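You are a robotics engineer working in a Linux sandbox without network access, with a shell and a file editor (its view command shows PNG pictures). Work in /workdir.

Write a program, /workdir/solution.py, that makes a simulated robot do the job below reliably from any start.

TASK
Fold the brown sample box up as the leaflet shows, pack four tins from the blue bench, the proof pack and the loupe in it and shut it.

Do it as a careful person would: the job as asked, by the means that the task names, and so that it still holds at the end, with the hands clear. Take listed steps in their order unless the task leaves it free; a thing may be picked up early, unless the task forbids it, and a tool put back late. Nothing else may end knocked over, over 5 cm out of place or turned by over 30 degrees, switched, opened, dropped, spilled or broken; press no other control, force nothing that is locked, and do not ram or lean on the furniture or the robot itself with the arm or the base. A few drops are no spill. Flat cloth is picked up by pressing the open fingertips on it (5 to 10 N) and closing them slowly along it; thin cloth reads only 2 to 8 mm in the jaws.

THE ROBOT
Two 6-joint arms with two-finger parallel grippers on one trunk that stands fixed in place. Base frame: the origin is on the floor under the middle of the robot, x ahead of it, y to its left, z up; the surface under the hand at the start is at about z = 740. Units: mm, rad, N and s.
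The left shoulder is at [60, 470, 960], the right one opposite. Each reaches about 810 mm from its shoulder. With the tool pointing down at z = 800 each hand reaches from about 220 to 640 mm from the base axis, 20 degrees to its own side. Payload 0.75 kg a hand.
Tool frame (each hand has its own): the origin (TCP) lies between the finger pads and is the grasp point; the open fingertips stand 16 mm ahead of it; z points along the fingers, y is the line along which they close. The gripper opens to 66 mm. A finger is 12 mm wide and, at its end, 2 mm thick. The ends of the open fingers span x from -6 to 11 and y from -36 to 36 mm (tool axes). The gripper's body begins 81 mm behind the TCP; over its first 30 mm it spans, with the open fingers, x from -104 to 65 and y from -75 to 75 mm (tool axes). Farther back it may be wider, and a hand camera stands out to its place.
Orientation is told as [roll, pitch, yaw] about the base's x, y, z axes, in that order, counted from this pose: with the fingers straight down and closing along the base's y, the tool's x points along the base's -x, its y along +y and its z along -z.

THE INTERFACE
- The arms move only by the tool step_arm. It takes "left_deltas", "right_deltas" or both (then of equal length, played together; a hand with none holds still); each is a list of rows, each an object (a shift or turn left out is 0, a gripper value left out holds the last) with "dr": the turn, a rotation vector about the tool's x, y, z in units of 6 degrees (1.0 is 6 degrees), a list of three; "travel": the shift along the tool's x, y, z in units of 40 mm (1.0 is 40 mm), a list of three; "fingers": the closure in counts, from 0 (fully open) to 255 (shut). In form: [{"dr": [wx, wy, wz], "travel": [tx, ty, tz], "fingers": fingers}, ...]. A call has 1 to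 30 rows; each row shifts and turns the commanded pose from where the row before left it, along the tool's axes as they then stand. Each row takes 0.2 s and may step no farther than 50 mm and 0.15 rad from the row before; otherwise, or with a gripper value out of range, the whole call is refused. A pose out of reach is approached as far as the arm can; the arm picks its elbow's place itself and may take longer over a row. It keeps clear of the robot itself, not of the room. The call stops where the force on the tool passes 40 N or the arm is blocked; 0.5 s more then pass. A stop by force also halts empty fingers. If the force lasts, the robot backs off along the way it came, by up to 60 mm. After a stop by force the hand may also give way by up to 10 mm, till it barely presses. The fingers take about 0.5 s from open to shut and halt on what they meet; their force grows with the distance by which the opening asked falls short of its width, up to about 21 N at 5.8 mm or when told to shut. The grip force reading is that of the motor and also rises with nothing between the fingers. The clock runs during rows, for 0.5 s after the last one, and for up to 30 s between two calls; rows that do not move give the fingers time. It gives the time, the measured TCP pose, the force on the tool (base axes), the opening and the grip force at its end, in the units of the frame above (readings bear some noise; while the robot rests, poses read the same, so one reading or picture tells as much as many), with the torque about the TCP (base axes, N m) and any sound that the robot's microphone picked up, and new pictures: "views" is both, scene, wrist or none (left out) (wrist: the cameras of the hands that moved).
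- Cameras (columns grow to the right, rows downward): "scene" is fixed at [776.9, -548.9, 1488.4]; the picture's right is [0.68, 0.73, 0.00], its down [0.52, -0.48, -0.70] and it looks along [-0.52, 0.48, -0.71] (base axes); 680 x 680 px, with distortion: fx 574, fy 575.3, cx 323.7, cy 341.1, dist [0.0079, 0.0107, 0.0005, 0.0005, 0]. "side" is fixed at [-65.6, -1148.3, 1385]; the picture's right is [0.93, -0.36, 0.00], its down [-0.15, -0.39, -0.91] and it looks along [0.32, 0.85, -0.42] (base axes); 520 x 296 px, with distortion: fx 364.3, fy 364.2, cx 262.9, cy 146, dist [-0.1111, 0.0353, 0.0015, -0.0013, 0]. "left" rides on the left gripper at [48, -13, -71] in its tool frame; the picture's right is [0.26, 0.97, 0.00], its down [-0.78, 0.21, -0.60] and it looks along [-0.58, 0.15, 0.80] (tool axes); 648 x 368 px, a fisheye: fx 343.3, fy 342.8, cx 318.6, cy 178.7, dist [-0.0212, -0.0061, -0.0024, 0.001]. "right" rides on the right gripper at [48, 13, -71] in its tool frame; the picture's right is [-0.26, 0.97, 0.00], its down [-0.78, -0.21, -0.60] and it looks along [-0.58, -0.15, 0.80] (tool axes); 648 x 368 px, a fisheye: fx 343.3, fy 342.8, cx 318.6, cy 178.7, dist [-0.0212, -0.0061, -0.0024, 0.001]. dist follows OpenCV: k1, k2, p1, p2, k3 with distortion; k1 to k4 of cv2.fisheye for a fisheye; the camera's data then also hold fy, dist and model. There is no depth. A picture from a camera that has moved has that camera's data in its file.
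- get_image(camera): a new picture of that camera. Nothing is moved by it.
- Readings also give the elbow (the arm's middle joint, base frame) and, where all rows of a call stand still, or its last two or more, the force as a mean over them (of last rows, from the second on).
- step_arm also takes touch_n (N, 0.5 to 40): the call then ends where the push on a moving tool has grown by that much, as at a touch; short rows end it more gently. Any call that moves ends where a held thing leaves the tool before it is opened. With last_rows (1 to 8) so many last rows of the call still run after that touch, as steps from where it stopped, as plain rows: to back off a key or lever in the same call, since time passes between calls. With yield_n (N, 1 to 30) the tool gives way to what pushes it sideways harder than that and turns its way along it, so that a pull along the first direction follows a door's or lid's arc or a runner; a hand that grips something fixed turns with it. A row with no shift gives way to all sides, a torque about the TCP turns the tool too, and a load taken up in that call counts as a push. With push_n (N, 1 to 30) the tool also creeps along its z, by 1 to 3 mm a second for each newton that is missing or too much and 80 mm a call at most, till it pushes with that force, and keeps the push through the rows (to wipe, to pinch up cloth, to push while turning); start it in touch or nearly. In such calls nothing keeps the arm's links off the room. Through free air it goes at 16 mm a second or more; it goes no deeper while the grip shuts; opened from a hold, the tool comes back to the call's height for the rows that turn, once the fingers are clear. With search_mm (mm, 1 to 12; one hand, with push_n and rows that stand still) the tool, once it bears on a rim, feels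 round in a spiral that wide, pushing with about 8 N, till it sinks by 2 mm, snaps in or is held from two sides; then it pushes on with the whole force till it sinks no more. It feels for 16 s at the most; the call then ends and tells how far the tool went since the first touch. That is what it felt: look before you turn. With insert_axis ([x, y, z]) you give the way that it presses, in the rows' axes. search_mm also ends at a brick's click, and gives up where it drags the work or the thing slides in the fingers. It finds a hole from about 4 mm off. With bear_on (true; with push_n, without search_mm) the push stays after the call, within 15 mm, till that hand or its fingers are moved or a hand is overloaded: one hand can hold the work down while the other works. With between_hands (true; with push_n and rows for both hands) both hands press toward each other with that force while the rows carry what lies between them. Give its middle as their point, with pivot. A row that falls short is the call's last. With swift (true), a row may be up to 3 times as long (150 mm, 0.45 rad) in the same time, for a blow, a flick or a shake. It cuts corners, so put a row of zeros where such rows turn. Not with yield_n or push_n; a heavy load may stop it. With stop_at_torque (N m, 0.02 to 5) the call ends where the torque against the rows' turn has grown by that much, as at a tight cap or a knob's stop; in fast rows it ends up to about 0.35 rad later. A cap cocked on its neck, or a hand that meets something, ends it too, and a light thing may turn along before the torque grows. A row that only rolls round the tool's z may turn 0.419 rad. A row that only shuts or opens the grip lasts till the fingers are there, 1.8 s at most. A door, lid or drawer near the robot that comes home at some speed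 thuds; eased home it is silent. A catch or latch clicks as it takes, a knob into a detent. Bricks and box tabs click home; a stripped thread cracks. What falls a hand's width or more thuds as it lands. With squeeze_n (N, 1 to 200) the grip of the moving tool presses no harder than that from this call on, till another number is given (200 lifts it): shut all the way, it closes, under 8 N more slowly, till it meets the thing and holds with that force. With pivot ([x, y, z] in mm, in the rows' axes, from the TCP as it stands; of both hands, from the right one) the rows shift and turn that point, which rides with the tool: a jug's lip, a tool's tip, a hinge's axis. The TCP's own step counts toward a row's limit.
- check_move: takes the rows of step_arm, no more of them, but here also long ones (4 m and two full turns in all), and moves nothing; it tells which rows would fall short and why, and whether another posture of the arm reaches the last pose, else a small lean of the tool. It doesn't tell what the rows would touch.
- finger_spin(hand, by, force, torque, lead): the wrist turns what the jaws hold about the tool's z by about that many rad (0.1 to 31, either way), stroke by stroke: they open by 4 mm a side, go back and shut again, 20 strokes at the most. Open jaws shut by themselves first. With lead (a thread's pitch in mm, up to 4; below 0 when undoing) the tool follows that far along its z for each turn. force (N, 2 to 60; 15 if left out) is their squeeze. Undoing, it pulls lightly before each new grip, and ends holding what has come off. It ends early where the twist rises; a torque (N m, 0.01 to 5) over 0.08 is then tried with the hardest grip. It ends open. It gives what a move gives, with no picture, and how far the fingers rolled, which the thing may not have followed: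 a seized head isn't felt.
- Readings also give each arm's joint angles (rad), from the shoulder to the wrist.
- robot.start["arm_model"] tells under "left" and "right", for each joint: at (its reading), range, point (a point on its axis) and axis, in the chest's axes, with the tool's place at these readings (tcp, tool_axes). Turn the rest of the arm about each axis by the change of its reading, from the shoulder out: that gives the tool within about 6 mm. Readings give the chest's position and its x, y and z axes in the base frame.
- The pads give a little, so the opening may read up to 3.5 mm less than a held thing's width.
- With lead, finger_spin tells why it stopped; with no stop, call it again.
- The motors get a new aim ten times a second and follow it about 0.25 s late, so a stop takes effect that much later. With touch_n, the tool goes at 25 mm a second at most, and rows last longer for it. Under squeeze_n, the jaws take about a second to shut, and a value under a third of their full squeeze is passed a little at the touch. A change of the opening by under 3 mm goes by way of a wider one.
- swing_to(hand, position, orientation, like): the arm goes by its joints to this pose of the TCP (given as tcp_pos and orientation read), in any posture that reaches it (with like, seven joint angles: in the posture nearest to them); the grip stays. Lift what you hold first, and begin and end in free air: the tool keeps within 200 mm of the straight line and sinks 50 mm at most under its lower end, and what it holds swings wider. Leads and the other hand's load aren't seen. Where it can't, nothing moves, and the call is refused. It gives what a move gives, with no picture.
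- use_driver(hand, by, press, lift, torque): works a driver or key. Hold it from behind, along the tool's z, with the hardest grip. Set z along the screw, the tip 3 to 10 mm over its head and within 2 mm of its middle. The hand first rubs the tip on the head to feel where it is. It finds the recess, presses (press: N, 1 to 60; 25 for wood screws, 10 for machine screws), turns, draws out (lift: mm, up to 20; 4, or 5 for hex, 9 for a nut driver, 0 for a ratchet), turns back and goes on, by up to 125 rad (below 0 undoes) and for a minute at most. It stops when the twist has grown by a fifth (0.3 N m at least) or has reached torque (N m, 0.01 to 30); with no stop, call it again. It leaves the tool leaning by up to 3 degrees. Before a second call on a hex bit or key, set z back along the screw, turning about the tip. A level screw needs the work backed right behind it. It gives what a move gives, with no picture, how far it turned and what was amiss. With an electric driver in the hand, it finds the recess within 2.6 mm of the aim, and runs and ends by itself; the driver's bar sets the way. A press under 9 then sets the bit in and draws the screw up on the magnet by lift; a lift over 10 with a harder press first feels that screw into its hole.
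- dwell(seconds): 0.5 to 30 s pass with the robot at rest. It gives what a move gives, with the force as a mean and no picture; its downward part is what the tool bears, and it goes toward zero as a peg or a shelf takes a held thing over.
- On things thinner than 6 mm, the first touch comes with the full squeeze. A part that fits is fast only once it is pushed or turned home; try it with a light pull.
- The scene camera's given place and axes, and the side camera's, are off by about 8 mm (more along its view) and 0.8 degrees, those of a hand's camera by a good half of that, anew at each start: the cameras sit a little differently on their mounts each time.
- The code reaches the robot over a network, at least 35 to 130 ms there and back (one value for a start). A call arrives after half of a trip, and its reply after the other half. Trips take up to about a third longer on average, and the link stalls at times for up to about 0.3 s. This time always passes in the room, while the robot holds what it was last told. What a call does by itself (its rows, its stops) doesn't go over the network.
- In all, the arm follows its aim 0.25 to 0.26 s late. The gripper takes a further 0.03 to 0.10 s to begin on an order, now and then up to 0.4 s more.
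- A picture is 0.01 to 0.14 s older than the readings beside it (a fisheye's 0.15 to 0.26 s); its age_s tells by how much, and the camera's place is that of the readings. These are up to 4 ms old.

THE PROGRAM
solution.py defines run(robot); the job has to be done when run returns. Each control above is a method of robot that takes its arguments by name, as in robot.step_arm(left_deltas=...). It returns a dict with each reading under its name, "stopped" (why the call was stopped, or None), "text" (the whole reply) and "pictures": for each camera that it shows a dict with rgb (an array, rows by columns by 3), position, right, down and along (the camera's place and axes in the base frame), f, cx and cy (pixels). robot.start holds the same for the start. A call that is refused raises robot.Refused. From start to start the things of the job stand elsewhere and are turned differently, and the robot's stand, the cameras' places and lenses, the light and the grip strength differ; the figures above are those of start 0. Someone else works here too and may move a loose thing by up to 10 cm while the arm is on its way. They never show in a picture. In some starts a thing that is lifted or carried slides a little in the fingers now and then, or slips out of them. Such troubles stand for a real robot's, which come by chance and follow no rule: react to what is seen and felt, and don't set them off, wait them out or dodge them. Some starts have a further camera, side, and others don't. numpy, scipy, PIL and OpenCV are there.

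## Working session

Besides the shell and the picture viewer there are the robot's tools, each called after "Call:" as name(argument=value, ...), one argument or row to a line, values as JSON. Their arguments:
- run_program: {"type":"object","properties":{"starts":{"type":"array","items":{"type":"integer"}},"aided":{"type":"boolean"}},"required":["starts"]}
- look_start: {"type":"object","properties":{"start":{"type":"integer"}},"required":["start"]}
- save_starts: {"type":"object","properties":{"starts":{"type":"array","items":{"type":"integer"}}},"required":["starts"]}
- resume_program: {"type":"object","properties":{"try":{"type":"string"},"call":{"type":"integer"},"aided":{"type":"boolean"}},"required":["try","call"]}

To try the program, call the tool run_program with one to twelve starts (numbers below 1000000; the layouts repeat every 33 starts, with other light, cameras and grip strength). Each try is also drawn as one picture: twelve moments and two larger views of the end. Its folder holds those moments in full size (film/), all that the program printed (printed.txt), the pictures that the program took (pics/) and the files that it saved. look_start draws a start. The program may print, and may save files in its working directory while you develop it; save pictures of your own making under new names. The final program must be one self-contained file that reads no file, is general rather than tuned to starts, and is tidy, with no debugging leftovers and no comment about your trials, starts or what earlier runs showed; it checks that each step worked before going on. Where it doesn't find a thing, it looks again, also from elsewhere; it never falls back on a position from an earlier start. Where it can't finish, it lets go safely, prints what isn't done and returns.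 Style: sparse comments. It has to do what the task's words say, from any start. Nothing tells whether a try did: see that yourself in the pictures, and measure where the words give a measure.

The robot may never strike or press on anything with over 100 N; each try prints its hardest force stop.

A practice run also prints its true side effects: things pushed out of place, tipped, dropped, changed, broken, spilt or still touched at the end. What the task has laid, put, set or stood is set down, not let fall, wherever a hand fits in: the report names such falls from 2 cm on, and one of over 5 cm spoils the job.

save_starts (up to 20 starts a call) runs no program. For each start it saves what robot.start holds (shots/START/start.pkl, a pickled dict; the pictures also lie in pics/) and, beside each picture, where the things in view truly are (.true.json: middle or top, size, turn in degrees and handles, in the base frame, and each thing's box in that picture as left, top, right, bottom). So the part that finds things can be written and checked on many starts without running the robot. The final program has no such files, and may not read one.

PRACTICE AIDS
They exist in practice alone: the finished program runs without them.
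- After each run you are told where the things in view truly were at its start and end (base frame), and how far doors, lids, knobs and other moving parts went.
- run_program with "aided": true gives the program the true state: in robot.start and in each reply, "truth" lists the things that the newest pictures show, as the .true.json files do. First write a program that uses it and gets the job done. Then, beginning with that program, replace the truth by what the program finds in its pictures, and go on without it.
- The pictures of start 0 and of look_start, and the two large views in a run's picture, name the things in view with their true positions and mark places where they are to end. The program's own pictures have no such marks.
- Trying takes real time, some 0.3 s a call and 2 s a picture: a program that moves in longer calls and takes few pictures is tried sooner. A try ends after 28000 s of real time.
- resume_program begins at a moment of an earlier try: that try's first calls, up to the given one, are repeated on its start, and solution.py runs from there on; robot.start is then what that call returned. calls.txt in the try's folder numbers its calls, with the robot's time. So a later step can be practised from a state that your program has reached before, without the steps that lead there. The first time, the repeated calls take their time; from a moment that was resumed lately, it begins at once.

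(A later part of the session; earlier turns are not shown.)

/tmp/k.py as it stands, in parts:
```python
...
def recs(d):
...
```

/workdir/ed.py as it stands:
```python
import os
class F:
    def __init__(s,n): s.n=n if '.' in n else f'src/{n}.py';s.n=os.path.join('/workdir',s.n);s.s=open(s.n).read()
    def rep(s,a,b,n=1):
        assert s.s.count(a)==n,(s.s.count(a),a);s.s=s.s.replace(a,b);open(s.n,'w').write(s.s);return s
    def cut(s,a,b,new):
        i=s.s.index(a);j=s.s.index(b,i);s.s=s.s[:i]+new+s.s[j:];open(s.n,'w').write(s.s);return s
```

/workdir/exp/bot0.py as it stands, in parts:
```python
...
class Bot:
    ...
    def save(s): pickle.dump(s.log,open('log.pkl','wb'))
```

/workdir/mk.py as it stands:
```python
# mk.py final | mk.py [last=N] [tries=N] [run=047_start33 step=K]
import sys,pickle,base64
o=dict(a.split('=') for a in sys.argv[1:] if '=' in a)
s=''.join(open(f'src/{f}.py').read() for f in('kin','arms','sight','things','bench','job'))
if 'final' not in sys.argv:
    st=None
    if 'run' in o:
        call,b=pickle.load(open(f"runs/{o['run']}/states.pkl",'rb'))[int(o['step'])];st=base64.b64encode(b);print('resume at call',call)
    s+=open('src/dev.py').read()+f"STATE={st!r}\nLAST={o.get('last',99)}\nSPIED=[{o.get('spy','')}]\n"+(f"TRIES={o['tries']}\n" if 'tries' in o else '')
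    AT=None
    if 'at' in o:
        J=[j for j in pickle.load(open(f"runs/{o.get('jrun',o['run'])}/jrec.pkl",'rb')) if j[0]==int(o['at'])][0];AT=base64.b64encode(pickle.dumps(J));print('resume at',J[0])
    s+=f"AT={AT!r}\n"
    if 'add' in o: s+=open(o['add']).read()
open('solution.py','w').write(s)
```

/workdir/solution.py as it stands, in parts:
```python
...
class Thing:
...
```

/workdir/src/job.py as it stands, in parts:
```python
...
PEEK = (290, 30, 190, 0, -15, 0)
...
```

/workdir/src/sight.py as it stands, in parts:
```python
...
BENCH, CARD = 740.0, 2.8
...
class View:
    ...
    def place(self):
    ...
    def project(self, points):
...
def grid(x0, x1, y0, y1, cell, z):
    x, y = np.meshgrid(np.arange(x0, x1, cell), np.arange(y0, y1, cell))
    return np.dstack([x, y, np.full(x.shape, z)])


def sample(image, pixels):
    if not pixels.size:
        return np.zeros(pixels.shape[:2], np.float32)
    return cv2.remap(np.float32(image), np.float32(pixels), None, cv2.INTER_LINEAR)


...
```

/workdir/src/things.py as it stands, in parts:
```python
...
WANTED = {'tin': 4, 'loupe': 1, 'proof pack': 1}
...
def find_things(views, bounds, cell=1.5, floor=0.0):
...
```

```bash
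cd /workdir && cat exp/rec.py - > /tmp/k.py <<'E'
ims=[]
for call,a,box,V,reply in recs('runs/102_start3323'):
    if len(a)>2 and a[2]==PEEK and call>500:
        x,y=box.place.value[:2]
        T=find_things(V,(x-130,x+130,y-120,y+120),floor=CARD)
        print(call,a[0],[(t.kind[0],*t.xy.round().astype(int).tolist(),round(float(t.score),2)) for t in T])
        print('   ',[(t['name'][0],*map(round,t['centre']),round(t.get('tilt',0))) for t in reply['truth'] if t['name'] in WANTED])
        pl=grid(x-110,x+110,y-100,y+100,.75,BENCH+CARD+18.5)
        ims.append(np.vstack([np.uint8(np.clip(sample(v.rgb.astype(np.float32),v.project(pl)),0,255)) for v in V]))
Image.fromarray(np.hstack(ims)).save('view/a.png')
E
python3 /tmp/k.py
```

```text
513 ['right'] [('t', 316, -33, 0.97), ('t', 430, -41, 0.92), ('t', 323, 30, 0.9), ('l', 373, 19, 0.86), ('p', 371, -39, 0.83)]
    [('t', 468, 253, 749, 0), ('t', 427, -46, 752, 0), ('t', 314, -37, 752, 0), ('t', 322, 26, 752, 0), ('p', 369, -44, 752, 0), ('l', 373, 17, 752, 0)]
577 ['left'] [('t', 322, -37, 0.91), ('l', 378, 16, 0.86), ('t', 424, 10, 0.81), ('p', 376, -44, 0.66), ('p', 417, -47, 0.6), ('t', 328, 23, 0.52), ('t', 300, 100, 0.37)]
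    [('t', 422, 6, 752, 0), ('t', 432, -49, 752, 0), ('t', 321, -39, 752, 0), ('t', 329, 24, 752, 0), ('p', 375, -46, 752, 0), ('l', 379, 15, 752, 0)]
586 ['left'] [('t', 322, -36, 0.93), ('l', 377, 18, 0.86), ('t', 424, 10, 0.83), ('p', 376, -42, 0.67), ('p', 416, -47, 0.58), ('t', 328, 27, 0.55), ('t', 299, 100, 0.37)]
    [('t', 422, 6, 752, 0), ('t', 432, -49, 752, 0), ('t', 321, -39, 752, 0), ('t', 329, 24, 752, 0), ('p', 375, -46, 752, 0), ('l', 379, 15, 752, 0)]
627 ['right'] [('t', 317, -34, 0.97), ('t', 419, 14, 0.95), ('t', 431, -40, 0.92), ('t', 323, 29, 0.9), ('l', 374, 20, 0.87), ('p', 372, -39, 0.83)]
    [('t', 417, 9, 752, 0), ('t', 428, -46, 752, 0), ('t', 314, -38, 752, 0), ('t', 322, 25, 752, 0), ('p', 370, -44, 752, 0), ('l', 373, 17, 752, 0)]
```

View /workdir/view/a.png

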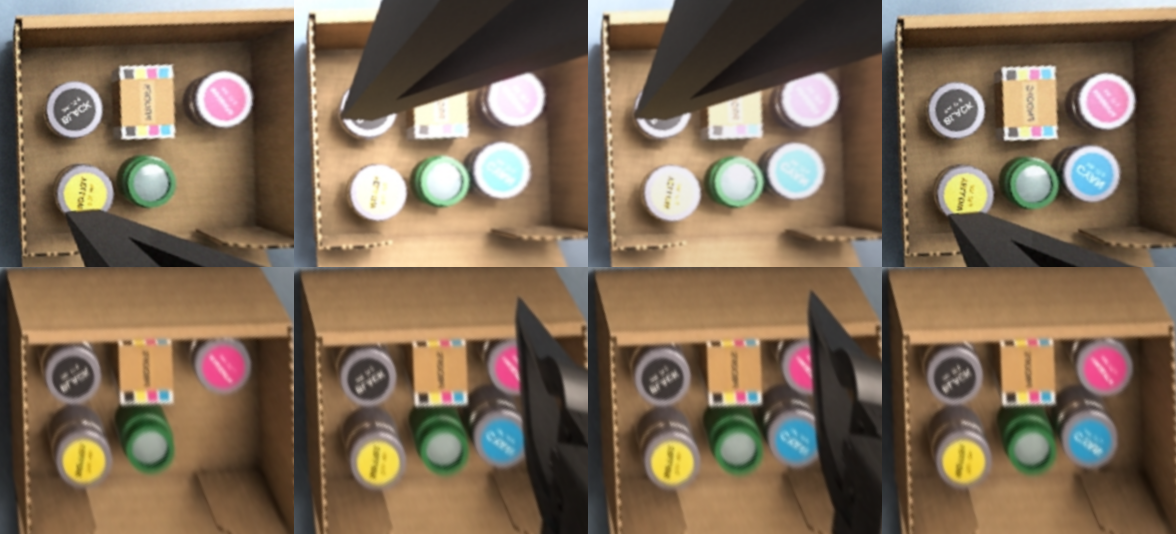

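```bash
cd /workdir; cat > /tmp/e.py <<'E'
from ed import F
j=F('job')
j.rep('''        return seen + [Thing(thing.kind, thing.xy, thing.yaw, 0.48) for thing in self.packed
                       if all(np.linalg.norm(thing.xy - other.xy) > 35 for other in seen)]
''','''        return seen + [Thing(thing.kind, thing.xy, thing.yaw, 0.48) for thing in self.packed
                       if all(np.linalg.norm(thing.xy - other.xy) > 35 for other in seen
                              if other.kind == thing.kind or other.score > 0.75)]
''')
E
PYTHONPATH=. python3 /tmp/e.py && python3 mk.py && python3 mock.py 3 20 | cut -c1-100 && python3 mk.py final && cp solution.py final_v5.py && python3 -c "import solution" && awk 'length>120' solution.py; python3 -m pyflakes solution.py 2>&1 | head; grep -n "#" solution.py; grep -n -E "open\(|pickle|truth|print\(" solution.py
```

```text
## 3 END OK 1002 s
   t(353,257)>(316,344) n7 h15 t0; l(435,276)>(532,296) n7 h15 t0; ('right', 1, 13)(405,-10,0); p(47
   reach 17:17 18:14 19:17 | q5 2:11 3:18 11:18 | lim 2:8 3:6 17:8 18:8 19:8 | stand 2:17 3:16 8:15 
## 20 END OK 1039 s
   t(391,330)>(412,352) n3 h15 t0; ('right', 1, 26)(405,-10,0); ('left', 1, 13)(405,-10,0); p(530,-2
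   reach 2:18 17:17 18:14 19:16 | q5 2:9 3:18 11:18 | lim 2:6 3:6 17:8 18:8 19:9 | stand 2:17 3:16 8
python3.13: No module named pyflakes
14:# The arms' build. FLEX is how far each joint bends unseen under load, rad per N m.
116:# The soft joints: N m per rad, rad per N m of the arm's weight, and rad by which friction holds them back.
273:            # Half-shut jaws do not keep still after a stop, so what they are closing on cannot wait.
332:# The box's frame lies under the middle of its base: u points to the far side, v to the lid, z up.
736:# The things to pack.
818:# The map of the bench, and the heights at which things are carried over it.
955:# Camera stations: x, distance to the hand's own side, height, then heading, tilt and lean in degrees.
1261:            # Glare can hide it from close up: go on only if another scan has shown it in the same place.
1925:                print(f'Attempt {attempt + 1} to {what} failed: {trouble}')
1938:            print(f'Could not draw the hands back: {trouble}')
1939:        print('Not done: ' + '; '.join(step[0] for step in steps))
1941:        print('The box is folded, packed and shut.')
```

Call:
run_program(
  starts=[4001,4004,4007,4010,4013,4016,4019,4022,4025,4028,4031,4033],
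)

```text
start 4001: the program ran to its end; ended at 1125 s after 497 calls; force stops 0; side effects: none; picture: runs/103_start4001/film.png
truly, at the start (base frame, mm): brown sample box middle [436.0, 38.0, 741.0], turned -1.0 degrees; tin middle [524.0, -239.0, 749.0], turned -79.0 degrees; brown sample box inside top [436.0, 40.0, 743.0], turned -1.0 degrees; tin middle [450.0, -228.0, 749.0], turned -77.0 degrees; tin middle [379.0, 418.0, 749.0], turned -120.0 degrees; tin middle [461.0, 431.0, 749.0], turned -23.0 degrees; proof pack middle [374.0, -276.0, 749.0], turned 5.0 degrees; loupe middle [685.0, 339.0, 749.0], turned 85.0 degrees; brown sample box lid flap middle [441.0, 336.0, 741.0], turned to 0.0 degrees (shut 90.0, open 0.0); brown sample box lid middle [439.0, 241.0, 741.0], turned to 0.0 degrees (shut 90.0, open 0.0); brown sample box left front ear middle [315.0, -67.0, 741.0], turned to -0.0 degrees (shut 90.0, open 0.0); brown sample box left lid wing middle [330.0, 246.0, 741.0], turned to 0.0 degrees (shut 90.0, open 0.0); brown sample box left side middle [317.0, 40.0, 741.0], turned to 0.0 degrees (shut 90.0, open 0.0); brown sample box right lid wing middle [548.0, 242.0, 741.0], turned to 0.0 degrees (shut 90.0, open 0.0); brown sample box back wall middle [437.0, 142.0, 741.0], turned to -0.0 degrees (shut 90.0, open 0.0); brown sample box front wall middle [434.0, -66.0, 741.0], turned to -0.0 degrees (shut 90.0, open 0.0)
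truly, at the end (base frame, mm): brown sample box middle [415.0, -2.0, 741.0], turned 0.0 degrees; tin middle [358.0, -26.0, 752.0], turned -92.0 degrees; brown sample box inside top [415.0, 0.0, 743.0], turned 0.0 degrees; tin middle [477.0, -23.0, 752.0], turned -97.0 degrees; tin middle [415.0, 32.0, 752.0], turned -76.0 degrees; tin middle [365.0, 32.0, 752.0], turned -47.0 degrees; proof pack middle [416.0, -25.0, 752.0], turned -1.0 degrees; loupe middle [477.0, 28.0, 752.0], turned 76.0 degrees; brown sample box wall top middle [415.0, -80.0, 787.0], turned to 89.0 degrees (shut 90.0, open 0.0); brown sample box left front ear middle [348.0, -80.0, 763.0], turned to 89.6 degrees (shut 90.0, open 0.0); brown sample box front wall middle [415.0, -84.0, 764.0], turned to 89.4 degrees (shut 90.0, open 0.0); brown sample box inner wall middle [415.0, -77.0, 765.0], turned to 90.1 degrees (shut 90.0, open 0.0); brown sample box lid flap middle [415.0, -72.0, 762.0], turned to 85.6 degrees (shut 90.0, open 0.0); brown sample box back wall middle [415.0, 80.0, 764.0], turned to 88.2 degrees (shut 90.0, open 0.0); brown sample box left back ear middle [345.0, 76.0, 763.0], turned to 90.0 degrees (shut 90.0, open 0.0); brown sample box right front ear middle [483.0, -80.0, 764.0], turned to 89.6 degrees (shut 90.0, open 0.0)
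truly, parts that move: brown sample box lid flap turns from 90 (shut) to 0 (open) degrees: 0 at the start, -26.8 to 129.8 on the way, 85.6 at the end; brown sample box lid turns from 90 (shut) to 0 (open) degrees: 0 at the start, -7.4 to 94.2 on the way, 94.2 at the end; brown sample box left front ear turns from 90 (shut) to 0 (open) degrees: -0 at the start, -24.4 to 108.4 on the way, 89.6 at the end; brown sample box left lid wing turns from 90 (shut) to 0 (open) degrees: 0 at the start, 0 to 136.4 on the way, 87.9 at the end; brown sample box left side turns from 90 (shut) to 0 (open) degrees: 0 at the start, 0 to 144.8 on the way, 91.5 at the end; brown sample box right lid wing turns from 90 (shut) to 0 (open) degrees: 0 at the start, 0 to 134.2 on the way, 86.8 at the end; brown sample box back wall turns from 90 (shut) to 0 (open) degrees: -0 at the start, -0.6 to 90.6 on the way, 88.2 at the end; brown sample box front wall turns from 90 (shut) to 0 (open) degrees: -0 at the start, -0 to 90.5 on the way, 89.4 at the end
Attempt 1 to pack thing 2 of 6 failed: the tin is not in the jaws
The box is folded, packed and shut.

start 4004: the program ran to its end; ended at 1107 s after 522 calls; force stops 0; side effects: none; picture: runs/103_start4004/film.png
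truly, at the start (base frame, mm): brown sample box middle [426.0, -23.0, 741.0], turned 12.0 degrees; tin middle [287.0, -208.0, 749.0], turned -165.0 degrees; brown sample box inside top [425.0, -22.0, 743.0], turned 12.0 degrees; tin middle [501.0, 380.0, 749.0], turned 176.0 degrees; tin middle [336.0, 400.0, 749.0], turned -159.0 degrees; tin middle [391.0, -278.0, 749.0], turned 81.0 degrees; proof pack middle [535.0, -269.0, 749.0], turned -69.0 degrees; loupe middle [561.0, 234.0, 749.0], turned -39.0 degrees; brown sample box lid middle [384.0, 176.0, 741.0], turned to 0.0 degrees (shut 90.0, open 0.0); brown sample box left front ear middle [331.0, -152.0, 741.0], turned to -0.0 degrees (shut 90.0, open 0.0); brown sample box wall top middle [452.0, -151.0, 741.0], turned to -0.0 degrees (shut 90.0, open 0.0); brown sample box front wall middle [447.0, -126.0, 741.0], turned to -0.0 degrees (shut 90.0, open 0.0); brown sample box inner wall middle [457.0, -176.0, 741.0], turned to 0.0 degrees (shut 90.0, open 0.0); brown sample box back wall middle [405.0, 79.0, 741.0], turned to -0.0 degrees (shut 90.0, open 0.0); brown sample box lid flap middle [365.0, 268.0, 741.0], turned to 0.0 degrees (shut 90.0, open 0.0); brown sample box left lid wing middle [277.0, 156.0, 741.0], turned to 0.0 degrees (shut 90.0, open 0.0)
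truly, at the end (base frame, mm): brown sample box middle [370.0, -20.0, 741.0], turned 0.0 degrees; tin middle [315.0, -45.0, 752.0], turned 168.0 degrees; brown sample box inside top [370.0, -18.0, 743.0], turned 0.0 degrees; tin middle [422.0, -40.0, 752.0], turned 71.0 degrees; tin middle [325.0, 14.0, 752.0], turned 148.0 degrees; tin middle [418.0, 14.0, 752.0], turned 152.0 degrees; proof pack middle [373.0, -44.0, 752.0], turned -90.0 degrees; loupe middle [372.0, 14.0, 752.0], turned -94.0 degrees; brown sample box wall top middle [370.0, -98.0, 787.0], turned to 89.5 degrees (shut 90.0, open 0.0); brown sample box front wall middle [370.0, -102.0, 764.0], turned to 89.3 degrees (shut 90.0, open 0.0); brown sample box inner wall middle [370.0, -94.0, 764.0], turned to 89.6 degrees (shut 90.0, open 0.0); brown sample box left front ear middle [301.0, -98.0, 764.0], turned to 89.6 degrees (shut 90.0, open 0.0); brown sample box lid flap middle [370.0, -91.0, 762.0], turned to 87.7 degrees (shut 90.0, open 0.0); brown sample box right front ear middle [438.0, -98.0, 764.0], turned to 89.6 degrees (shut 90.0, open 0.0); brown sample box back wall middle [370.0, 62.0, 764.0], turned to 89.9 degrees (shut 90.0, open 0.0); brown sample box left back ear middle [299.0, 58.0, 764.0], turned to 90.0 degrees (shut 90.0, open 0.0)
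truly, parts that move: brown sample box lid turns from 90 (shut) to 0 (open) degrees: 0 at the start, -5.7 to 92.6 on the way, 92.6 at the end; brown sample box left front ear turns from 90 (shut) to 0 (open) degrees: -0 at the start, -37.4 to 110 on the way, 89.6 at the end; brown sample box wall top turns from 90 (shut) to 0 (open) degrees: -0 at the start, -0 to 97.3 on the way, 89.5 at the end; brown sample box front wall turns from 90 (shut) to 0 (open) degrees: -0 at the start, -0 to 90.4 on the way, 89.3 at the end; brown sample box inner wall turns from 90 (shut) to 0 (open) degrees: 0 at the start, 0 to 110.2 on the way, 89.6 at the end; brown sample box back wall turns from 90 (shut) to 0 (open) degrees: -0 at the start, -1.3 to 90.6 on the way, 89.9 at the end; brown sample box lid flap turns from 90 (shut) to 0 (open) degrees: 0 at the start, -15.9 to 129.8 on the way, 87.7 at the end; brown sample box left lid wing turns from 90 (shut) to 0 (open) degrees: 0 at the start, 0 to 135.7 on the way, 87.4 at the end
Attempt 1 to pack thing 6 of 6 failed: the tin is not in the jaws
The box is folded, packed and shut.

start 4007: the program ran to its end; ended at 1084 s after 498 calls; force stops 0; side effects: none; picture: runs/103_start4007/film.png
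truly, at the start (base frame, mm): brown sample box middle [407.0, -69.0, 741.0], turned -13.0 degrees; tin middle [337.0, 352.0, 749.0], turned -23.0 degrees; brown sample box inside top [407.0, -68.0, 743.0], turned -13.0 degrees; tin middle [374.0, -312.0, 749.0], turned 44.0 degrees; tin middle [596.0, 328.0, 749.0], turned 92.0 degrees; tin middle [578.0, -182.0, 749.0], turned 164.0 degrees; proof pack middle [457.0, -314.0, 749.0], turned -156.0 degrees; loupe middle [494.0, 315.0, 749.0], turned 31.0 degrees; brown sample box wall top middle [377.0, -196.0, 741.0], turned to -0.0 degrees (shut 90.0, open 0.0); brown sample box front wall middle [383.0, -171.0, 741.0], turned to -0.0 degrees (shut 90.0, open 0.0); brown sample box inner wall middle [371.0, -221.0, 741.0], turned to 0.0 degrees (shut 90.0, open 0.0); brown sample box left front ear middle [266.0, -146.0, 741.0], turned to -0.0 degrees (shut 90.0, open 0.0); brown sample box right front ear middle [498.0, -201.0, 741.0], turned to -0.0 degrees (shut 90.0, open 0.0); brown sample box left lid wing middle [348.0, 157.0, 741.0], turned to 0.0 degrees (shut 90.0, open 0.0); brown sample box left back ear middle [315.0, 59.0, 741.0], turned to 0.0 degrees (shut 90.0, open 0.0); brown sample box left side middle [291.0, -42.0, 741.0], turned to 0.0 degrees (shut 90.0, open 0.0)
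truly, at the end (base frame, mm): brown sample box middle [370.0, -15.0, 741.0], turned -1.0 degrees; tin middle [425.0, -43.0, 752.0], turned 129.0 degrees; brown sample box inside top [370.0, -14.0, 743.0], turned -1.0 degrees; tin middle [315.0, -38.0, 752.0], turned 27.0 degrees; tin middle [420.0, 16.0, 752.0], turned -41.0 degrees; tin middle [326.0, 15.0, 752.0], turned 125.0 degrees; proof pack middle [369.0, -43.0, 752.0], turned -91.0 degrees; loupe middle [375.0, 18.0, 752.0], turned 97.0 degrees; brown sample box wall top middle [370.0, -94.0, 787.0], turned to 90.1 degrees (shut 90.0, open 0.0); brown sample box front wall middle [369.0, -97.0, 764.0], turned to 89.3 degrees (shut 90.0, open 0.0); brown sample box inner wall middle [370.0, -90.0, 764.0], turned to 89.0 degrees (shut 90.0, open 0.0); brown sample box left front ear middle [301.0, -93.0, 764.0], turned to 89.6 degrees (shut 90.0, open 0.0); brown sample box lid flap middle [370.0, -87.0, 762.0], turned to 88.1 degrees (shut 90.0, open 0.0); brown sample box right front ear middle [438.0, -94.0, 764.0], turned to 89.6 degrees (shut 90.0, open 0.0); brown sample box back wall middle [371.0, 66.0, 764.0], turned to 90.3 degrees (shut 90.0, open 0.0); brown sample box left back ear middle [300.0, 64.0, 764.0], turned to 90.0 degrees (shut 90.0, open 0.0)
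truly, parts that move: brown sample box wall top turns from 90 (shut) to 0 (open) degrees: -0 at the start, -0 to 97.5 on the way, 90.1 at the end; brown sample box front wall turns from 90 (shut) to 0 (open) degrees: -0 at the start, -0 to 90.4 on the way, 89.3 at the end; brown sample box inner wall turns from 90 (shut) to 0 (open) degrees: 0 at the start, 0 to 109.6 on the way, 89 at the end; brown sample box left front ear turns from 90 (shut) to 0 (open) degrees: -0 at the start, -28.9 to 108.8 on the way, 89.6 at the end; brown sample box right front ear turns from 90 (shut) to 0 (open) degrees: -0 at the start, -12.2 to 108.4 on the way, 89.6 at the end; brown sample box left lid wing turns from 90 (shut) to 0 (open) degrees: 0 at the start, 0 to 135.9 on the way, 87.5 at the end; brown sample box left back ear turns from 90 (shut) to 0 (open) degrees: 0 at the start, -28.8 to 154.7 on the way, 90 at the end; brown sample box left side turns from 90 (shut) to 0 (open) degrees: 0 at the start, 0 to 146.8 on the way, 89.8 at the end
The box is folded, packed and shut.

start 4010: the program ran to its end; ended at 1256 s after 569 calls; force stops 0; side effects: none; picture: runs/103_start4010/film.png
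truly, at the start (base frame, mm): brown sample box middle [398.0, -122.0, 741.0], turned -6.0 degrees; tin middle [322.0, -345.0, 749.0], turned -80.0 degrees; brown sample box inside top [398.0, -121.0, 743.0], turned -6.0 degrees; tin middle [513.0, 227.0, 749.0], turned -86.0 degrees; tin middle [359.0, 280.0, 749.0], turned -176.0 degrees; tin middle [610.0, -427.0, 749.0], turned 117.0 degrees; proof pack middle [546.0, -341.0, 749.0], turned 50.0 degrees; loupe middle [424.0, 268.0, 749.0], turned -111.0 degrees; brown sample box inner wall middle [382.0, -277.0, 741.0], turned to 0.0 degrees (shut 90.0, open 0.0); brown sample box left lid wing middle [310.0, 94.0, 741.0], turned to 0.0 degrees (shut 90.0, open 0.0); brown sample box wall top middle [385.0, -252.0, 741.0], turned to -0.0 degrees (shut 90.0, open 0.0); brown sample box front wall middle [387.0, -226.0, 741.0], turned to -0.0 degrees (shut 90.0, open 0.0); brown sample box lid middle [419.0, 80.0, 741.0], turned to 0.0 degrees (shut 90.0, open 0.0); brown sample box left back ear middle [290.0, -7.0, 741.0], turned to 0.0 degrees (shut 90.0, open 0.0); brown sample box back wall middle [409.0, -19.0, 741.0], turned to -0.0 degrees (shut 90.0, open 0.0); brown sample box right front ear middle [506.0, -241.0, 741.0], turned to -0.0 degrees (shut 90.0, open 0.0)
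truly, at the end (base frame, mm): brown sample box middle [376.0, -17.0, 741.0], turned -1.0 degrees; tin middle [378.0, 20.0, 752.0], turned -148.0 degrees; brown sample box inside top [376.0, -15.0, 743.0], turned -1.0 degrees; tin middle [330.0, 10.0, 752.0], turned -117.0 degrees; tin middle [317.0, -38.0, 752.0], turned -97.0 degrees; tin middle [428.0, -36.0, 752.0], turned 112.0 degrees; proof pack middle [376.0, -40.0, 752.0], turned 89.0 degrees; loupe middle [429.0, 15.0, 752.0], turned -72.0 degrees; brown sample box wall top middle [374.0, -95.0, 787.0], turned to 88.9 degrees (shut 90.0, open 0.0); scrap tray middle [460.0, 425.0, 752.0], turned -93.0 degrees; brown sample box front wall middle [374.0, -98.0, 764.0], turned to 89.3 degrees (shut 90.0, open 0.0); brown sample box inner wall middle [374.0, -91.0, 765.0], turned to 90.2 degrees (shut 90.0, open 0.0); brown sample box left front ear middle [306.0, -93.0, 764.0], turned to 89.6 degrees (shut 90.0, open 0.0); brown sample box lid flap middle [374.0, -88.0, 762.0], turned to 88.4 degrees (shut 90.0, open 0.0); brown sample box right front ear middle [442.0, -96.0, 764.0], turned to 89.6 degrees (shut 90.0, open 0.0); brown sample box back wall middle [378.0, 65.0, 764.0], turned to 90.5 degrees (shut 90.0, open 0.0)
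truly, parts that move: brown sample box inner wall turns from 90 (shut) to 0 (open) degrees: 0 at the start, 0 to 109.9 on the way, 90.2 at the end; brown sample box left lid wing turns from 90 (shut) to 0 (open) degrees: 0 at the start, 0 to 136 on the way, 87.3 at the end; brown sample box wall top turns from 90 (shut) to 0 (open) degrees: -0 at the start, -0 to 97.1 on the way, 88.9 at the end; brown sample box front wall turns from 90 (shut) to 0 (open) degrees: -0 at the start, -0 to 90.5 on the way, 89.3 at the end; brown sample box lid turns from 90 (shut) to 0 (open) degrees: 0 at the start, -5.8 to 92 on the way, 92 at the end; brown sample box left back ear turns from 90 (shut) to 0 (open) degrees: 0 at the start, -28.1 to 154.8 on the way, 90 at the end; brown sample box back wall turns from 90 (shut) to 0 (open) degrees: -0 at the start, -0.1 to 90.6 on the way, 90.5 at the end; brown sample box right front ear turns from 90 (shut) to 0 (open) degrees: -0 at the start, -10.6 to 107.9 on the way, 89.6 at the end
Attempt 1 to pack thing 5 of 6 failed: the loupe is gone from its place
The box is folded, packed and shut.

start 4013: the program ran to its end; ended at 1188 s after 541 calls; force stops 0; side effects: none; picture: runs/103_start4013/film.png
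truly, at the start (base frame, mm): brown sample box middle [476.0, -22.0, 741.0], turned -7.0 degrees; tin middle [632.0, -251.0, 749.0], turned -47.0 degrees; brown sample box inside top [477.0, -21.0, 743.0], turned -7.0 degrees; tin middle [391.0, 330.0, 749.0], turned -139.0 degrees; tin middle [496.0, 389.0, 749.0], turned 113.0 degrees; tin middle [310.0, -238.0, 749.0], turned -164.0 degrees; proof pack middle [530.0, -261.0, 749.0], turned -64.0 degrees; loupe middle [389.0, 458.0, 749.0], turned 168.0 degrees; brown sample box left front ear middle [345.0, -114.0, 741.0], turned to -0.0 degrees (shut 90.0, open 0.0); brown sample box left side middle [358.0, -8.0, 741.0], turned to 0.0 degrees (shut 90.0, open 0.0); brown sample box front wall middle [464.0, -126.0, 741.0], turned to -0.0 degrees (shut 90.0, open 0.0); brown sample box wall top middle [460.0, -151.0, 741.0], turned to -0.0 degrees (shut 90.0, open 0.0); brown sample box inner wall middle [457.0, -177.0, 741.0], turned to 0.0 degrees (shut 90.0, open 0.0); brown sample box left lid wing middle [393.0, 196.0, 741.0], turned to 0.0 degrees (shut 90.0, open 0.0); brown sample box left back ear middle [371.0, 95.0, 741.0], turned to 0.0 degrees (shut 90.0, open 0.0); brown sample box lid middle [501.0, 179.0, 741.0], turned to 0.0 degrees (shut 90.0, open 0.0)
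truly, at the end (base frame, mm): brown sample box middle [382.0, -16.0, 741.0], turned -1.0 degrees; tin middle [380.0, 22.0, 752.0], turned -177.0 degrees; brown sample box inside top [382.0, -14.0, 743.0], turned -1.0 degrees; tin middle [435.0, -38.0, 752.0], turned 171.0 degrees; tin middle [323.0, -37.0, 752.0], turned -57.0 degrees; tin middle [332.0, 18.0, 752.0], turned 152.0 degrees; proof pack middle [381.0, -44.0, 752.0], turned -91.0 degrees; loupe middle [436.0, 14.0, 752.0], turned -158.0 degrees; brown sample box wall top middle [381.0, -95.0, 787.0], turned to 89.8 degrees (shut 90.0, open 0.0); brown sample box front wall middle [381.0, -98.0, 764.0], turned to 89.3 degrees (shut 90.0, open 0.0); brown sample box inner wall middle [381.0, -91.0, 764.0], turned to 89.3 degrees (shut 90.0, open 0.0); brown sample box left front ear middle [313.0, -93.0, 764.0], turned to 89.6 degrees (shut 90.0, open 0.0); brown sample box lid flap middle [381.0, -87.0, 762.0], turned to 87.9 degrees (shut 90.0, open 0.0); brown sample box right front ear middle [449.0, -96.0, 764.0], turned to 89.6 degrees (shut 90.0, open 0.0); brown sample box back wall middle [384.0, 66.0, 764.0], turned to 90.2 degrees (shut 90.0, open 0.0); brown sample box left back ear middle [312.0, 64.0, 764.0], turned to 90.0 degrees (shut 90.0, open 0.0)
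truly, parts that move: brown sample box left front ear turns from 90 (shut) to 0 (open) degrees: -0 at the start, -27.9 to 106.3 on the way, 89.6 at the end; brown sample box left side turns from 90 (shut) to 0 (open) degrees: 0 at the start, 0 to 146.3 on the way, 89.6 at the end; brown sample box front wall turns from 90 (shut) to 0 (open) degrees: -0 at the start, -0 to 90.5 on the way, 89.3 at the end; brown sample box wall top turns from 90 (shut) to 0 (open) degrees: -0 at the start, -0 to 97.4 on the way, 89.8 at the end; brown sample box inner wall turns from 90 (shut) to 0 (open) degrees: 0 at the start, 0 to 109.3 on the way, 89.3 at the end; brown sample box left lid wing turns from 90 (shut) to 0 (open) degrees: 0 at the start, 0 to 135.8 on the way, 87.3 at the end; brown sample box left back ear turns from 90 (shut) to 0 (open) degrees: 0 at the start, -27.9 to 154.9 on the way, 90 at the end; brown sample box lid turns from 90 (shut) to 0 (open) degrees: 0 at the start, -4.8 to 92.3 on the way, 92.3 at the end
Attempt 1 to pack thing 4 of 6 failed: stopped in row 12 (left hand): the held thing left the tool; the commanded pose is now the measured one
Attempt 1 to pack thing 5 of 6 failed: stopped in row 9 (left hand): the held thing left the tool; the commanded pose is now the measured one
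The box is folded, packed and shut.

start 4016: the program ran to its end; ended at 1077 s after 496 calls; force stops 0; side effects: none; picture: runs/103_start4016/film.png
truly, at the start (base frame, mm): brown sample box middle [390.0, -81.0, 741.0], turned 3.0 degrees; tin middle [562.0, -249.0, 749.0], turned 82.0 degrees; brown sample box inside top [390.0, -79.0, 743.0], turned 3.0 degrees; tin middle [317.0, -328.0, 749.0], turned -14.0 degrees; tin middle [313.0, 316.0, 749.0], turned 24.0 degrees; tin middle [543.0, 310.0, 749.0], turned 122.0 degrees; proof pack middle [430.0, -308.0, 749.0], turned -167.0 degrees; loupe middle [435.0, 284.0, 749.0], turned 123.0 degrees; brown sample box lid middle [379.0, 122.0, 741.0], turned to 0.0 degrees (shut 90.0, open 0.0); brown sample box lid flap middle [375.0, 217.0, 741.0], turned to 0.0 degrees (shut 90.0, open 0.0); brown sample box right lid wing middle [488.0, 131.0, 741.0], turned to 0.0 degrees (shut 90.0, open 0.0); brown sample box wall top middle [396.0, -211.0, 741.0], turned to -0.0 degrees (shut 90.0, open 0.0); brown sample box inner wall middle [398.0, -236.0, 741.0], turned to 0.0 degrees (shut 90.0, open 0.0); brown sample box front wall middle [395.0, -185.0, 741.0], turned to -0.0 degrees (shut 90.0, open 0.0); brown sample box left lid wing middle [270.0, 120.0, 741.0], turned to 0.0 degrees (shut 90.0, open 0.0); brown sample box back wall middle [384.0, 24.0, 741.0], turned to -0.0 degrees (shut 90.0, open 0.0)
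truly, at the end (base frame, mm): brown sample box middle [363.0, -28.0, 741.0], turned -2.0 degrees; tin middle [415.0, -54.0, 752.0], turned 125.0 degrees; brown sample box inside top [363.0, -26.0, 743.0], turned -2.0 degrees; tin middle [307.0, -46.0, 752.0], turned -21.0 degrees; tin middle [361.0, 3.0, 752.0], turned -36.0 degrees; tin middle [317.0, 9.0, 752.0], turned 83.0 degrees; proof pack middle [361.0, -54.0, 752.0], turned -92.0 degrees; loupe middle [409.0, 2.0, 752.0], turned 100.0 degrees; brown sample box wall top middle [360.0, -106.0, 787.0], turned to 88.7 degrees (shut 90.0, open 0.0); brown sample box front wall middle [360.0, -109.0, 764.0], turned to 89.3 degrees (shut 90.0, open 0.0); brown sample box inner wall middle [360.0, -102.0, 765.0], turned to 90.4 degrees (shut 90.0, open 0.0); brown sample box lid flap middle [360.0, -99.0, 762.0], turned to 87.8 degrees (shut 90.0, open 0.0); brown sample box right front ear middle [428.0, -109.0, 764.0], turned to 89.6 degrees (shut 90.0, open 0.0); brown sample box left front ear middle [292.0, -103.0, 764.0], turned to 89.6 degrees (shut 90.0, open 0.0); brown sample box back wall middle [366.0, 54.0, 764.0], turned to 90.0 degrees (shut 90.0, open 0.0); brown sample box left back ear middle [295.0, 53.0, 764.0], turned to 90.0 degrees (shut 90.0, open 0.0)
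truly, parts that move: brown sample box lid turns from 90 (shut) to 0 (open) degrees: 0 at the start, -7.5 to 92.4 on the way, 92.4 at the end; brown sample box lid flap turns from 90 (shut) to 0 (open) degrees: 0 at the start, -26.6 to 129.8 on the way, 87.8 at the end; brown sample box right lid wing turns from 90 (shut) to 0 (open) degrees: 0 at the start, 0 to 134.1 on the way, 86.8 at the end; brown sample box wall top turns from 90 (shut) to 0 (open) degrees: -0 at the start, -0 to 95 on the way, 88.7 at the end; brown sample box inner wall turns from 90 (shut) to 0 (open) degrees: 0 at the start, 0 to 109.7 on the way, 90.4 at the end; brown sample box front wall turns from 90 (shut) to 0 (open) degrees: -0 at the start, -0 to 90.4 on the way, 89.3 at the end; brown sample box left lid wing turns from 90 (shut) to 0 (open) degrees: 0 at the start, 0 to 136.5 on the way, 87.4 at the end; brown sample box back wall turns from 90 (shut) to 0 (open) degrees: -0 at the start, -0.1 to 90.6 on the way, 90 at the end
The box is folded, packed and shut.

start 4019: the program ran to its end; ended at 1161 s after 533 calls; force stops 0; side effects: none; picture: runs/103_start4019/film.png
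truly, at the start (base frame, mm): brown sample box middle [440.0, -27.0, 741.0], turned 15.0 degrees; tin middle [475.0, 384.0, 749.0], turned 40.0 degrees; brown sample box inside top [440.0, -25.0, 743.0], turned 15.0 degrees; tin middle [585.0, 270.0, 749.0], turned -21.0 degrees; tin middle [435.0, -344.0, 749.0], turned 178.0 degrees; tin middle [561.0, -333.0, 749.0], turned -159.0 degrees; proof pack middle [544.0, -261.0, 749.0], turned 166.0 degrees; loupe middle [369.0, 351.0, 749.0], turned 67.0 degrees; brown sample box lid middle [386.0, 169.0, 741.0], turned to -0.0 degrees (shut 90.0, open 0.0); brown sample box lid flap middle [361.0, 260.0, 741.0], turned to 0.0 degrees (shut 90.0, open 0.0); brown sample box left lid wing middle [280.0, 143.0, 741.0], turned to 0.0 degrees (shut 90.0, open 0.0); brown sample box right lid wing middle [490.0, 201.0, 741.0], turned to 0.0 degrees (shut 90.0, open 0.0); brown sample box back wall middle [412.0, 74.0, 741.0], turned to -0.0 degrees (shut 90.0, open 0.0); brown sample box left back ear middle [298.0, 42.0, 741.0], turned to 0.0 degrees (shut 90.0, open 0.0); brown sample box right back ear middle [527.0, 105.0, 741.0], turned to 0.0 degrees (shut 90.0, open 0.0); brown sample box left front ear middle [354.0, -161.0, 741.0], turned to -0.0 degrees (shut 90.0, open 0.0)
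truly, at the end (base frame, mm): brown sample box middle [421.0, -29.0, 741.0], turned -5.0 degrees; tin middle [360.0, -44.0, 752.0], turned 163.0 degrees; brown sample box inside top [421.0, -28.0, 743.0], turned -5.0 degrees; tin middle [470.0, -56.0, 752.0], turned -172.0 degrees; tin middle [425.0, 4.0, 752.0], turned -91.0 degrees; tin middle [479.0, 4.0, 752.0], turned 15.0 degrees; proof pack middle [419.0, -53.0, 752.0], turned 83.0 degrees; loupe middle [379.0, 9.0, 752.0], turned 102.0 degrees; brown sample box wall top middle [414.0, -107.0, 786.0], turned to 92.1 degrees (shut 90.0, open 0.0); brown sample box front wall middle [413.0, -111.0, 764.0], turned to 89.4 degrees (shut 90.0, open 0.0); brown sample box left front ear middle [347.0, -101.0, 763.0], turned to 89.6 degrees (shut 90.0, open 0.0); brown sample box inner wall middle [414.0, -104.0, 764.0], turned to 87.0 degrees (shut 90.0, open 0.0); brown sample box lid flap middle [415.0, -99.0, 762.0], turned to 85.8 degrees (shut 90.0, open 0.0); brown sample box right front ear middle [482.0, -114.0, 764.0], turned to 89.6 degrees (shut 90.0, open 0.0); brown sample box left back ear middle [359.0, 56.0, 763.0], turned to 89.5 degrees (shut 90.0, open 0.0); brown sample box lid middle [422.0, -23.0, 783.0], turned to 94.0 degrees (shut 90.0, open 0.0)
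truly, parts that move: brown sample box lid turns from 90 (shut) to 0 (open) degrees: -0 at the start, -7.1 to 94 on the way, 94 at the end; brown sample box lid flap turns from 90 (shut) to 0 (open) degrees: 0 at the start, -26.7 to 129.4 on the way, 85.8 at the end; brown sample box left lid wing turns from 90 (shut) to 0 (open) degrees: 0 at the start, 0 to 136.3 on the way, 87.9 at the end; brown sample box right lid wing turns from 90 (shut) to 0 (open) degrees: 0 at the start, 0 to 135.3 on the way, 87.1 at the end; brown sample box back wall turns from 90 (shut) to 0 (open) degrees: -0 at the start, -1 to 90.6 on the way, 88.4 at the end; brown sample box left back ear turns from 90 (shut) to 0 (open) degrees: 0 at the start, -30.8 to 154.8 on the way, 89.5 at the end; brown sample box right back ear turns from 90 (shut) to 0 (open) degrees: 0 at the start, -6.8 to 154 on the way, 89.4 at the end; brown sample box left front ear turns from 90 (shut) to 0 (open) degrees: -0 at the start, -30.9 to 108.6 on the way, 89.6 at the end
Attempt 1 to pack thing 6 of 6 failed: the tin is gone from its place
The box is folded, packed and shut.

start 4022: the program ran to its end; ended at 1110 s after 522 calls; force stops 0; side effects: none; picture: runs/103_start4022/film.png
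truly, at the start (base frame, mm): brown sample box middle [403.0, -76.0, 741.0], turned -11.0 degrees; tin middle [451.0, 294.0, 749.0], turned 105.0 degrees; brown sample box inside top [403.0, -75.0, 743.0], turned -11.0 degrees; tin middle [458.0, -416.0, 749.0], turned -142.0 degrees; tin middle [343.0, -304.0, 749.0], turned -59.0 degrees; tin middle [549.0, 276.0, 749.0], turned 98.0 degrees; proof pack middle [535.0, -325.0, 749.0], turned 130.0 degrees; loupe middle [318.0, 310.0, 749.0], turned 109.0 degrees; brown sample box right front ear middle [500.0, -203.0, 741.0], turned to -0.0 degrees (shut 90.0, open 0.0); brown sample box inner wall middle [374.0, -229.0, 741.0], turned to 0.0 degrees (shut 90.0, open 0.0); brown sample box wall top middle [379.0, -204.0, 741.0], turned to -0.0 degrees (shut 90.0, open 0.0); brown sample box front wall middle [383.0, -179.0, 741.0], turned to -0.0 degrees (shut 90.0, open 0.0); brown sample box right side middle [520.0, -98.0, 741.0], turned to 0.0 degrees (shut 90.0, open 0.0); brown sample box left front ear middle [266.0, -160.0, 741.0], turned to -0.0 degrees (shut 90.0, open 0.0); brown sample box left back ear middle [305.0, 47.0, 741.0], turned to 0.0 degrees (shut 90.0, open 0.0); brown sample box left lid wing middle [333.0, 146.0, 741.0], turned to 0.0 degrees (shut 90.0, open 0.0)
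truly, at the end (base frame, mm): brown sample box middle [365.0, -31.0, 741.0], turned -1.0 degrees; tin middle [413.0, 3.0, 752.0], turned 110.0 degrees; brown sample box inside top [365.0, -29.0, 743.0], turned -1.0 degrees; tin middle [306.0, -53.0, 752.0], turned -80.0 degrees; tin middle [418.0, -55.0, 752.0], turned -151.0 degrees; tin middle [366.0, 5.0, 752.0], turned 32.0 degrees; proof pack middle [363.0, -57.0, 752.0], turned 89.0 degrees; loupe middle [319.0, 1.0, 752.0], turned 153.0 degrees; brown sample box wall top middle [364.0, -110.0, 787.0], turned to 88.5 degrees (shut 90.0, open 0.0); brown sample box front wall middle [364.0, -113.0, 764.0], turned to 89.3 degrees (shut 90.0, open 0.0); brown sample box inner wall middle [364.0, -106.0, 765.0], turned to 90.6 degrees (shut 90.0, open 0.0); brown sample box lid flap middle [364.0, -102.0, 762.0], turned to 86.7 degrees (shut 90.0, open 0.0); brown sample box left front ear middle [296.0, -108.0, 764.0], turned to 89.6 degrees (shut 90.0, open 0.0); brown sample box right front ear middle [432.0, -111.0, 764.0], turned to 89.6 degrees (shut 90.0, open 0.0); scrap tray middle [460.0, 475.0, 752.0], turned -93.0 degrees; brown sample box back wall middle [367.0, 51.0, 764.0], turned to 89.2 degrees (shut 90.0, open 0.0)
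truly, parts that move: brown sample box right front ear turns from 90 (shut) to 0 (open) degrees: -0 at the start, -13.2 to 106.9 on the way, 89.6 at the end; brown sample box inner wall turns from 90 (shut) to 0 (open) degrees: 0 at the start, 0 to 109.9 on the way, 90.6 at the end; brown sample box wall top turns from 90 (shut) to 0 (open) degrees: -0 at the start, -0 to 95.4 on the way, 88.5 at the end; brown sample box front wall turns from 90 (shut) to 0 (open) degrees: -0 at the start, -0 to 90.4 on the way, 89.3 at the end; brown sample box right side turns from 90 (shut) to 0 (open) degrees: 0 at the start, -0.1 to 140.7 on the way, 89.3 at the end; brown sample box left front ear turns from 90 (shut) to 0 (open) degrees: -0 at the start, -42.7 to 105.5 on the way, 89.6 at the end; brown sample box left back ear turns from 90 (shut) to 0 (open) degrees: 0 at the start, -42.7 to 154.9 on the way, 90 at the end; brown sample box left lid wing turns from 90 (shut) to 0 (open) degrees: 0 at the start, 0 to 135.3 on the way, 87.5 at the end
The box is folded, packed and shut.

start 4025: the program ran to its end; ended at 1108 s after 502 calls; force stops 0; side effects: none; picture: runs/103_start4025/film.png
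truly, at the start (base frame, mm): brown sample box middle [442.0, 84.0, 741.0], turned 18.0 degrees; tin middle [360.0, -186.0, 749.0], turned -81.0 degrees; brown sample box inside top [441.0, 85.0, 743.0], turned 18.0 degrees; tin middle [589.0, 434.0, 749.0], turned 120.0 degrees; tin middle [373.0, 463.0, 749.0], turned 57.0 degrees; tin middle [583.0, -210.0, 749.0], turned 170.0 degrees; proof pack middle [459.0, -174.0, 749.0], turned 88.0 degrees; loupe middle [538.0, 351.0, 749.0], turned 28.0 degrees; brown sample box lid middle [378.0, 277.0, 741.0], turned to 0.0 degrees (shut 90.0, open 0.0); brown sample box back wall middle [409.0, 183.0, 741.0], turned to -0.0 degrees (shut 90.0, open 0.0); brown sample box left lid wing middle [274.0, 246.0, 741.0], turned to 0.0 degrees (shut 90.0, open 0.0); brown sample box left back ear middle [296.0, 145.0, 741.0], turned to 0.0 degrees (shut 90.0, open 0.0); brown sample box left front ear middle [362.0, -55.0, 741.0], turned to -0.0 degrees (shut 90.0, open 0.0); brown sample box left side middle [329.0, 47.0, 741.0], turned to 0.0 degrees (shut 90.0, open 0.0); brown sample box lid flap middle [349.0, 367.0, 741.0], turned to 0.0 degrees (shut 90.0, open 0.0); brown sample box right lid wing middle [481.0, 314.0, 741.0], turned to 0.0 degrees (shut 90.0, open 0.0)
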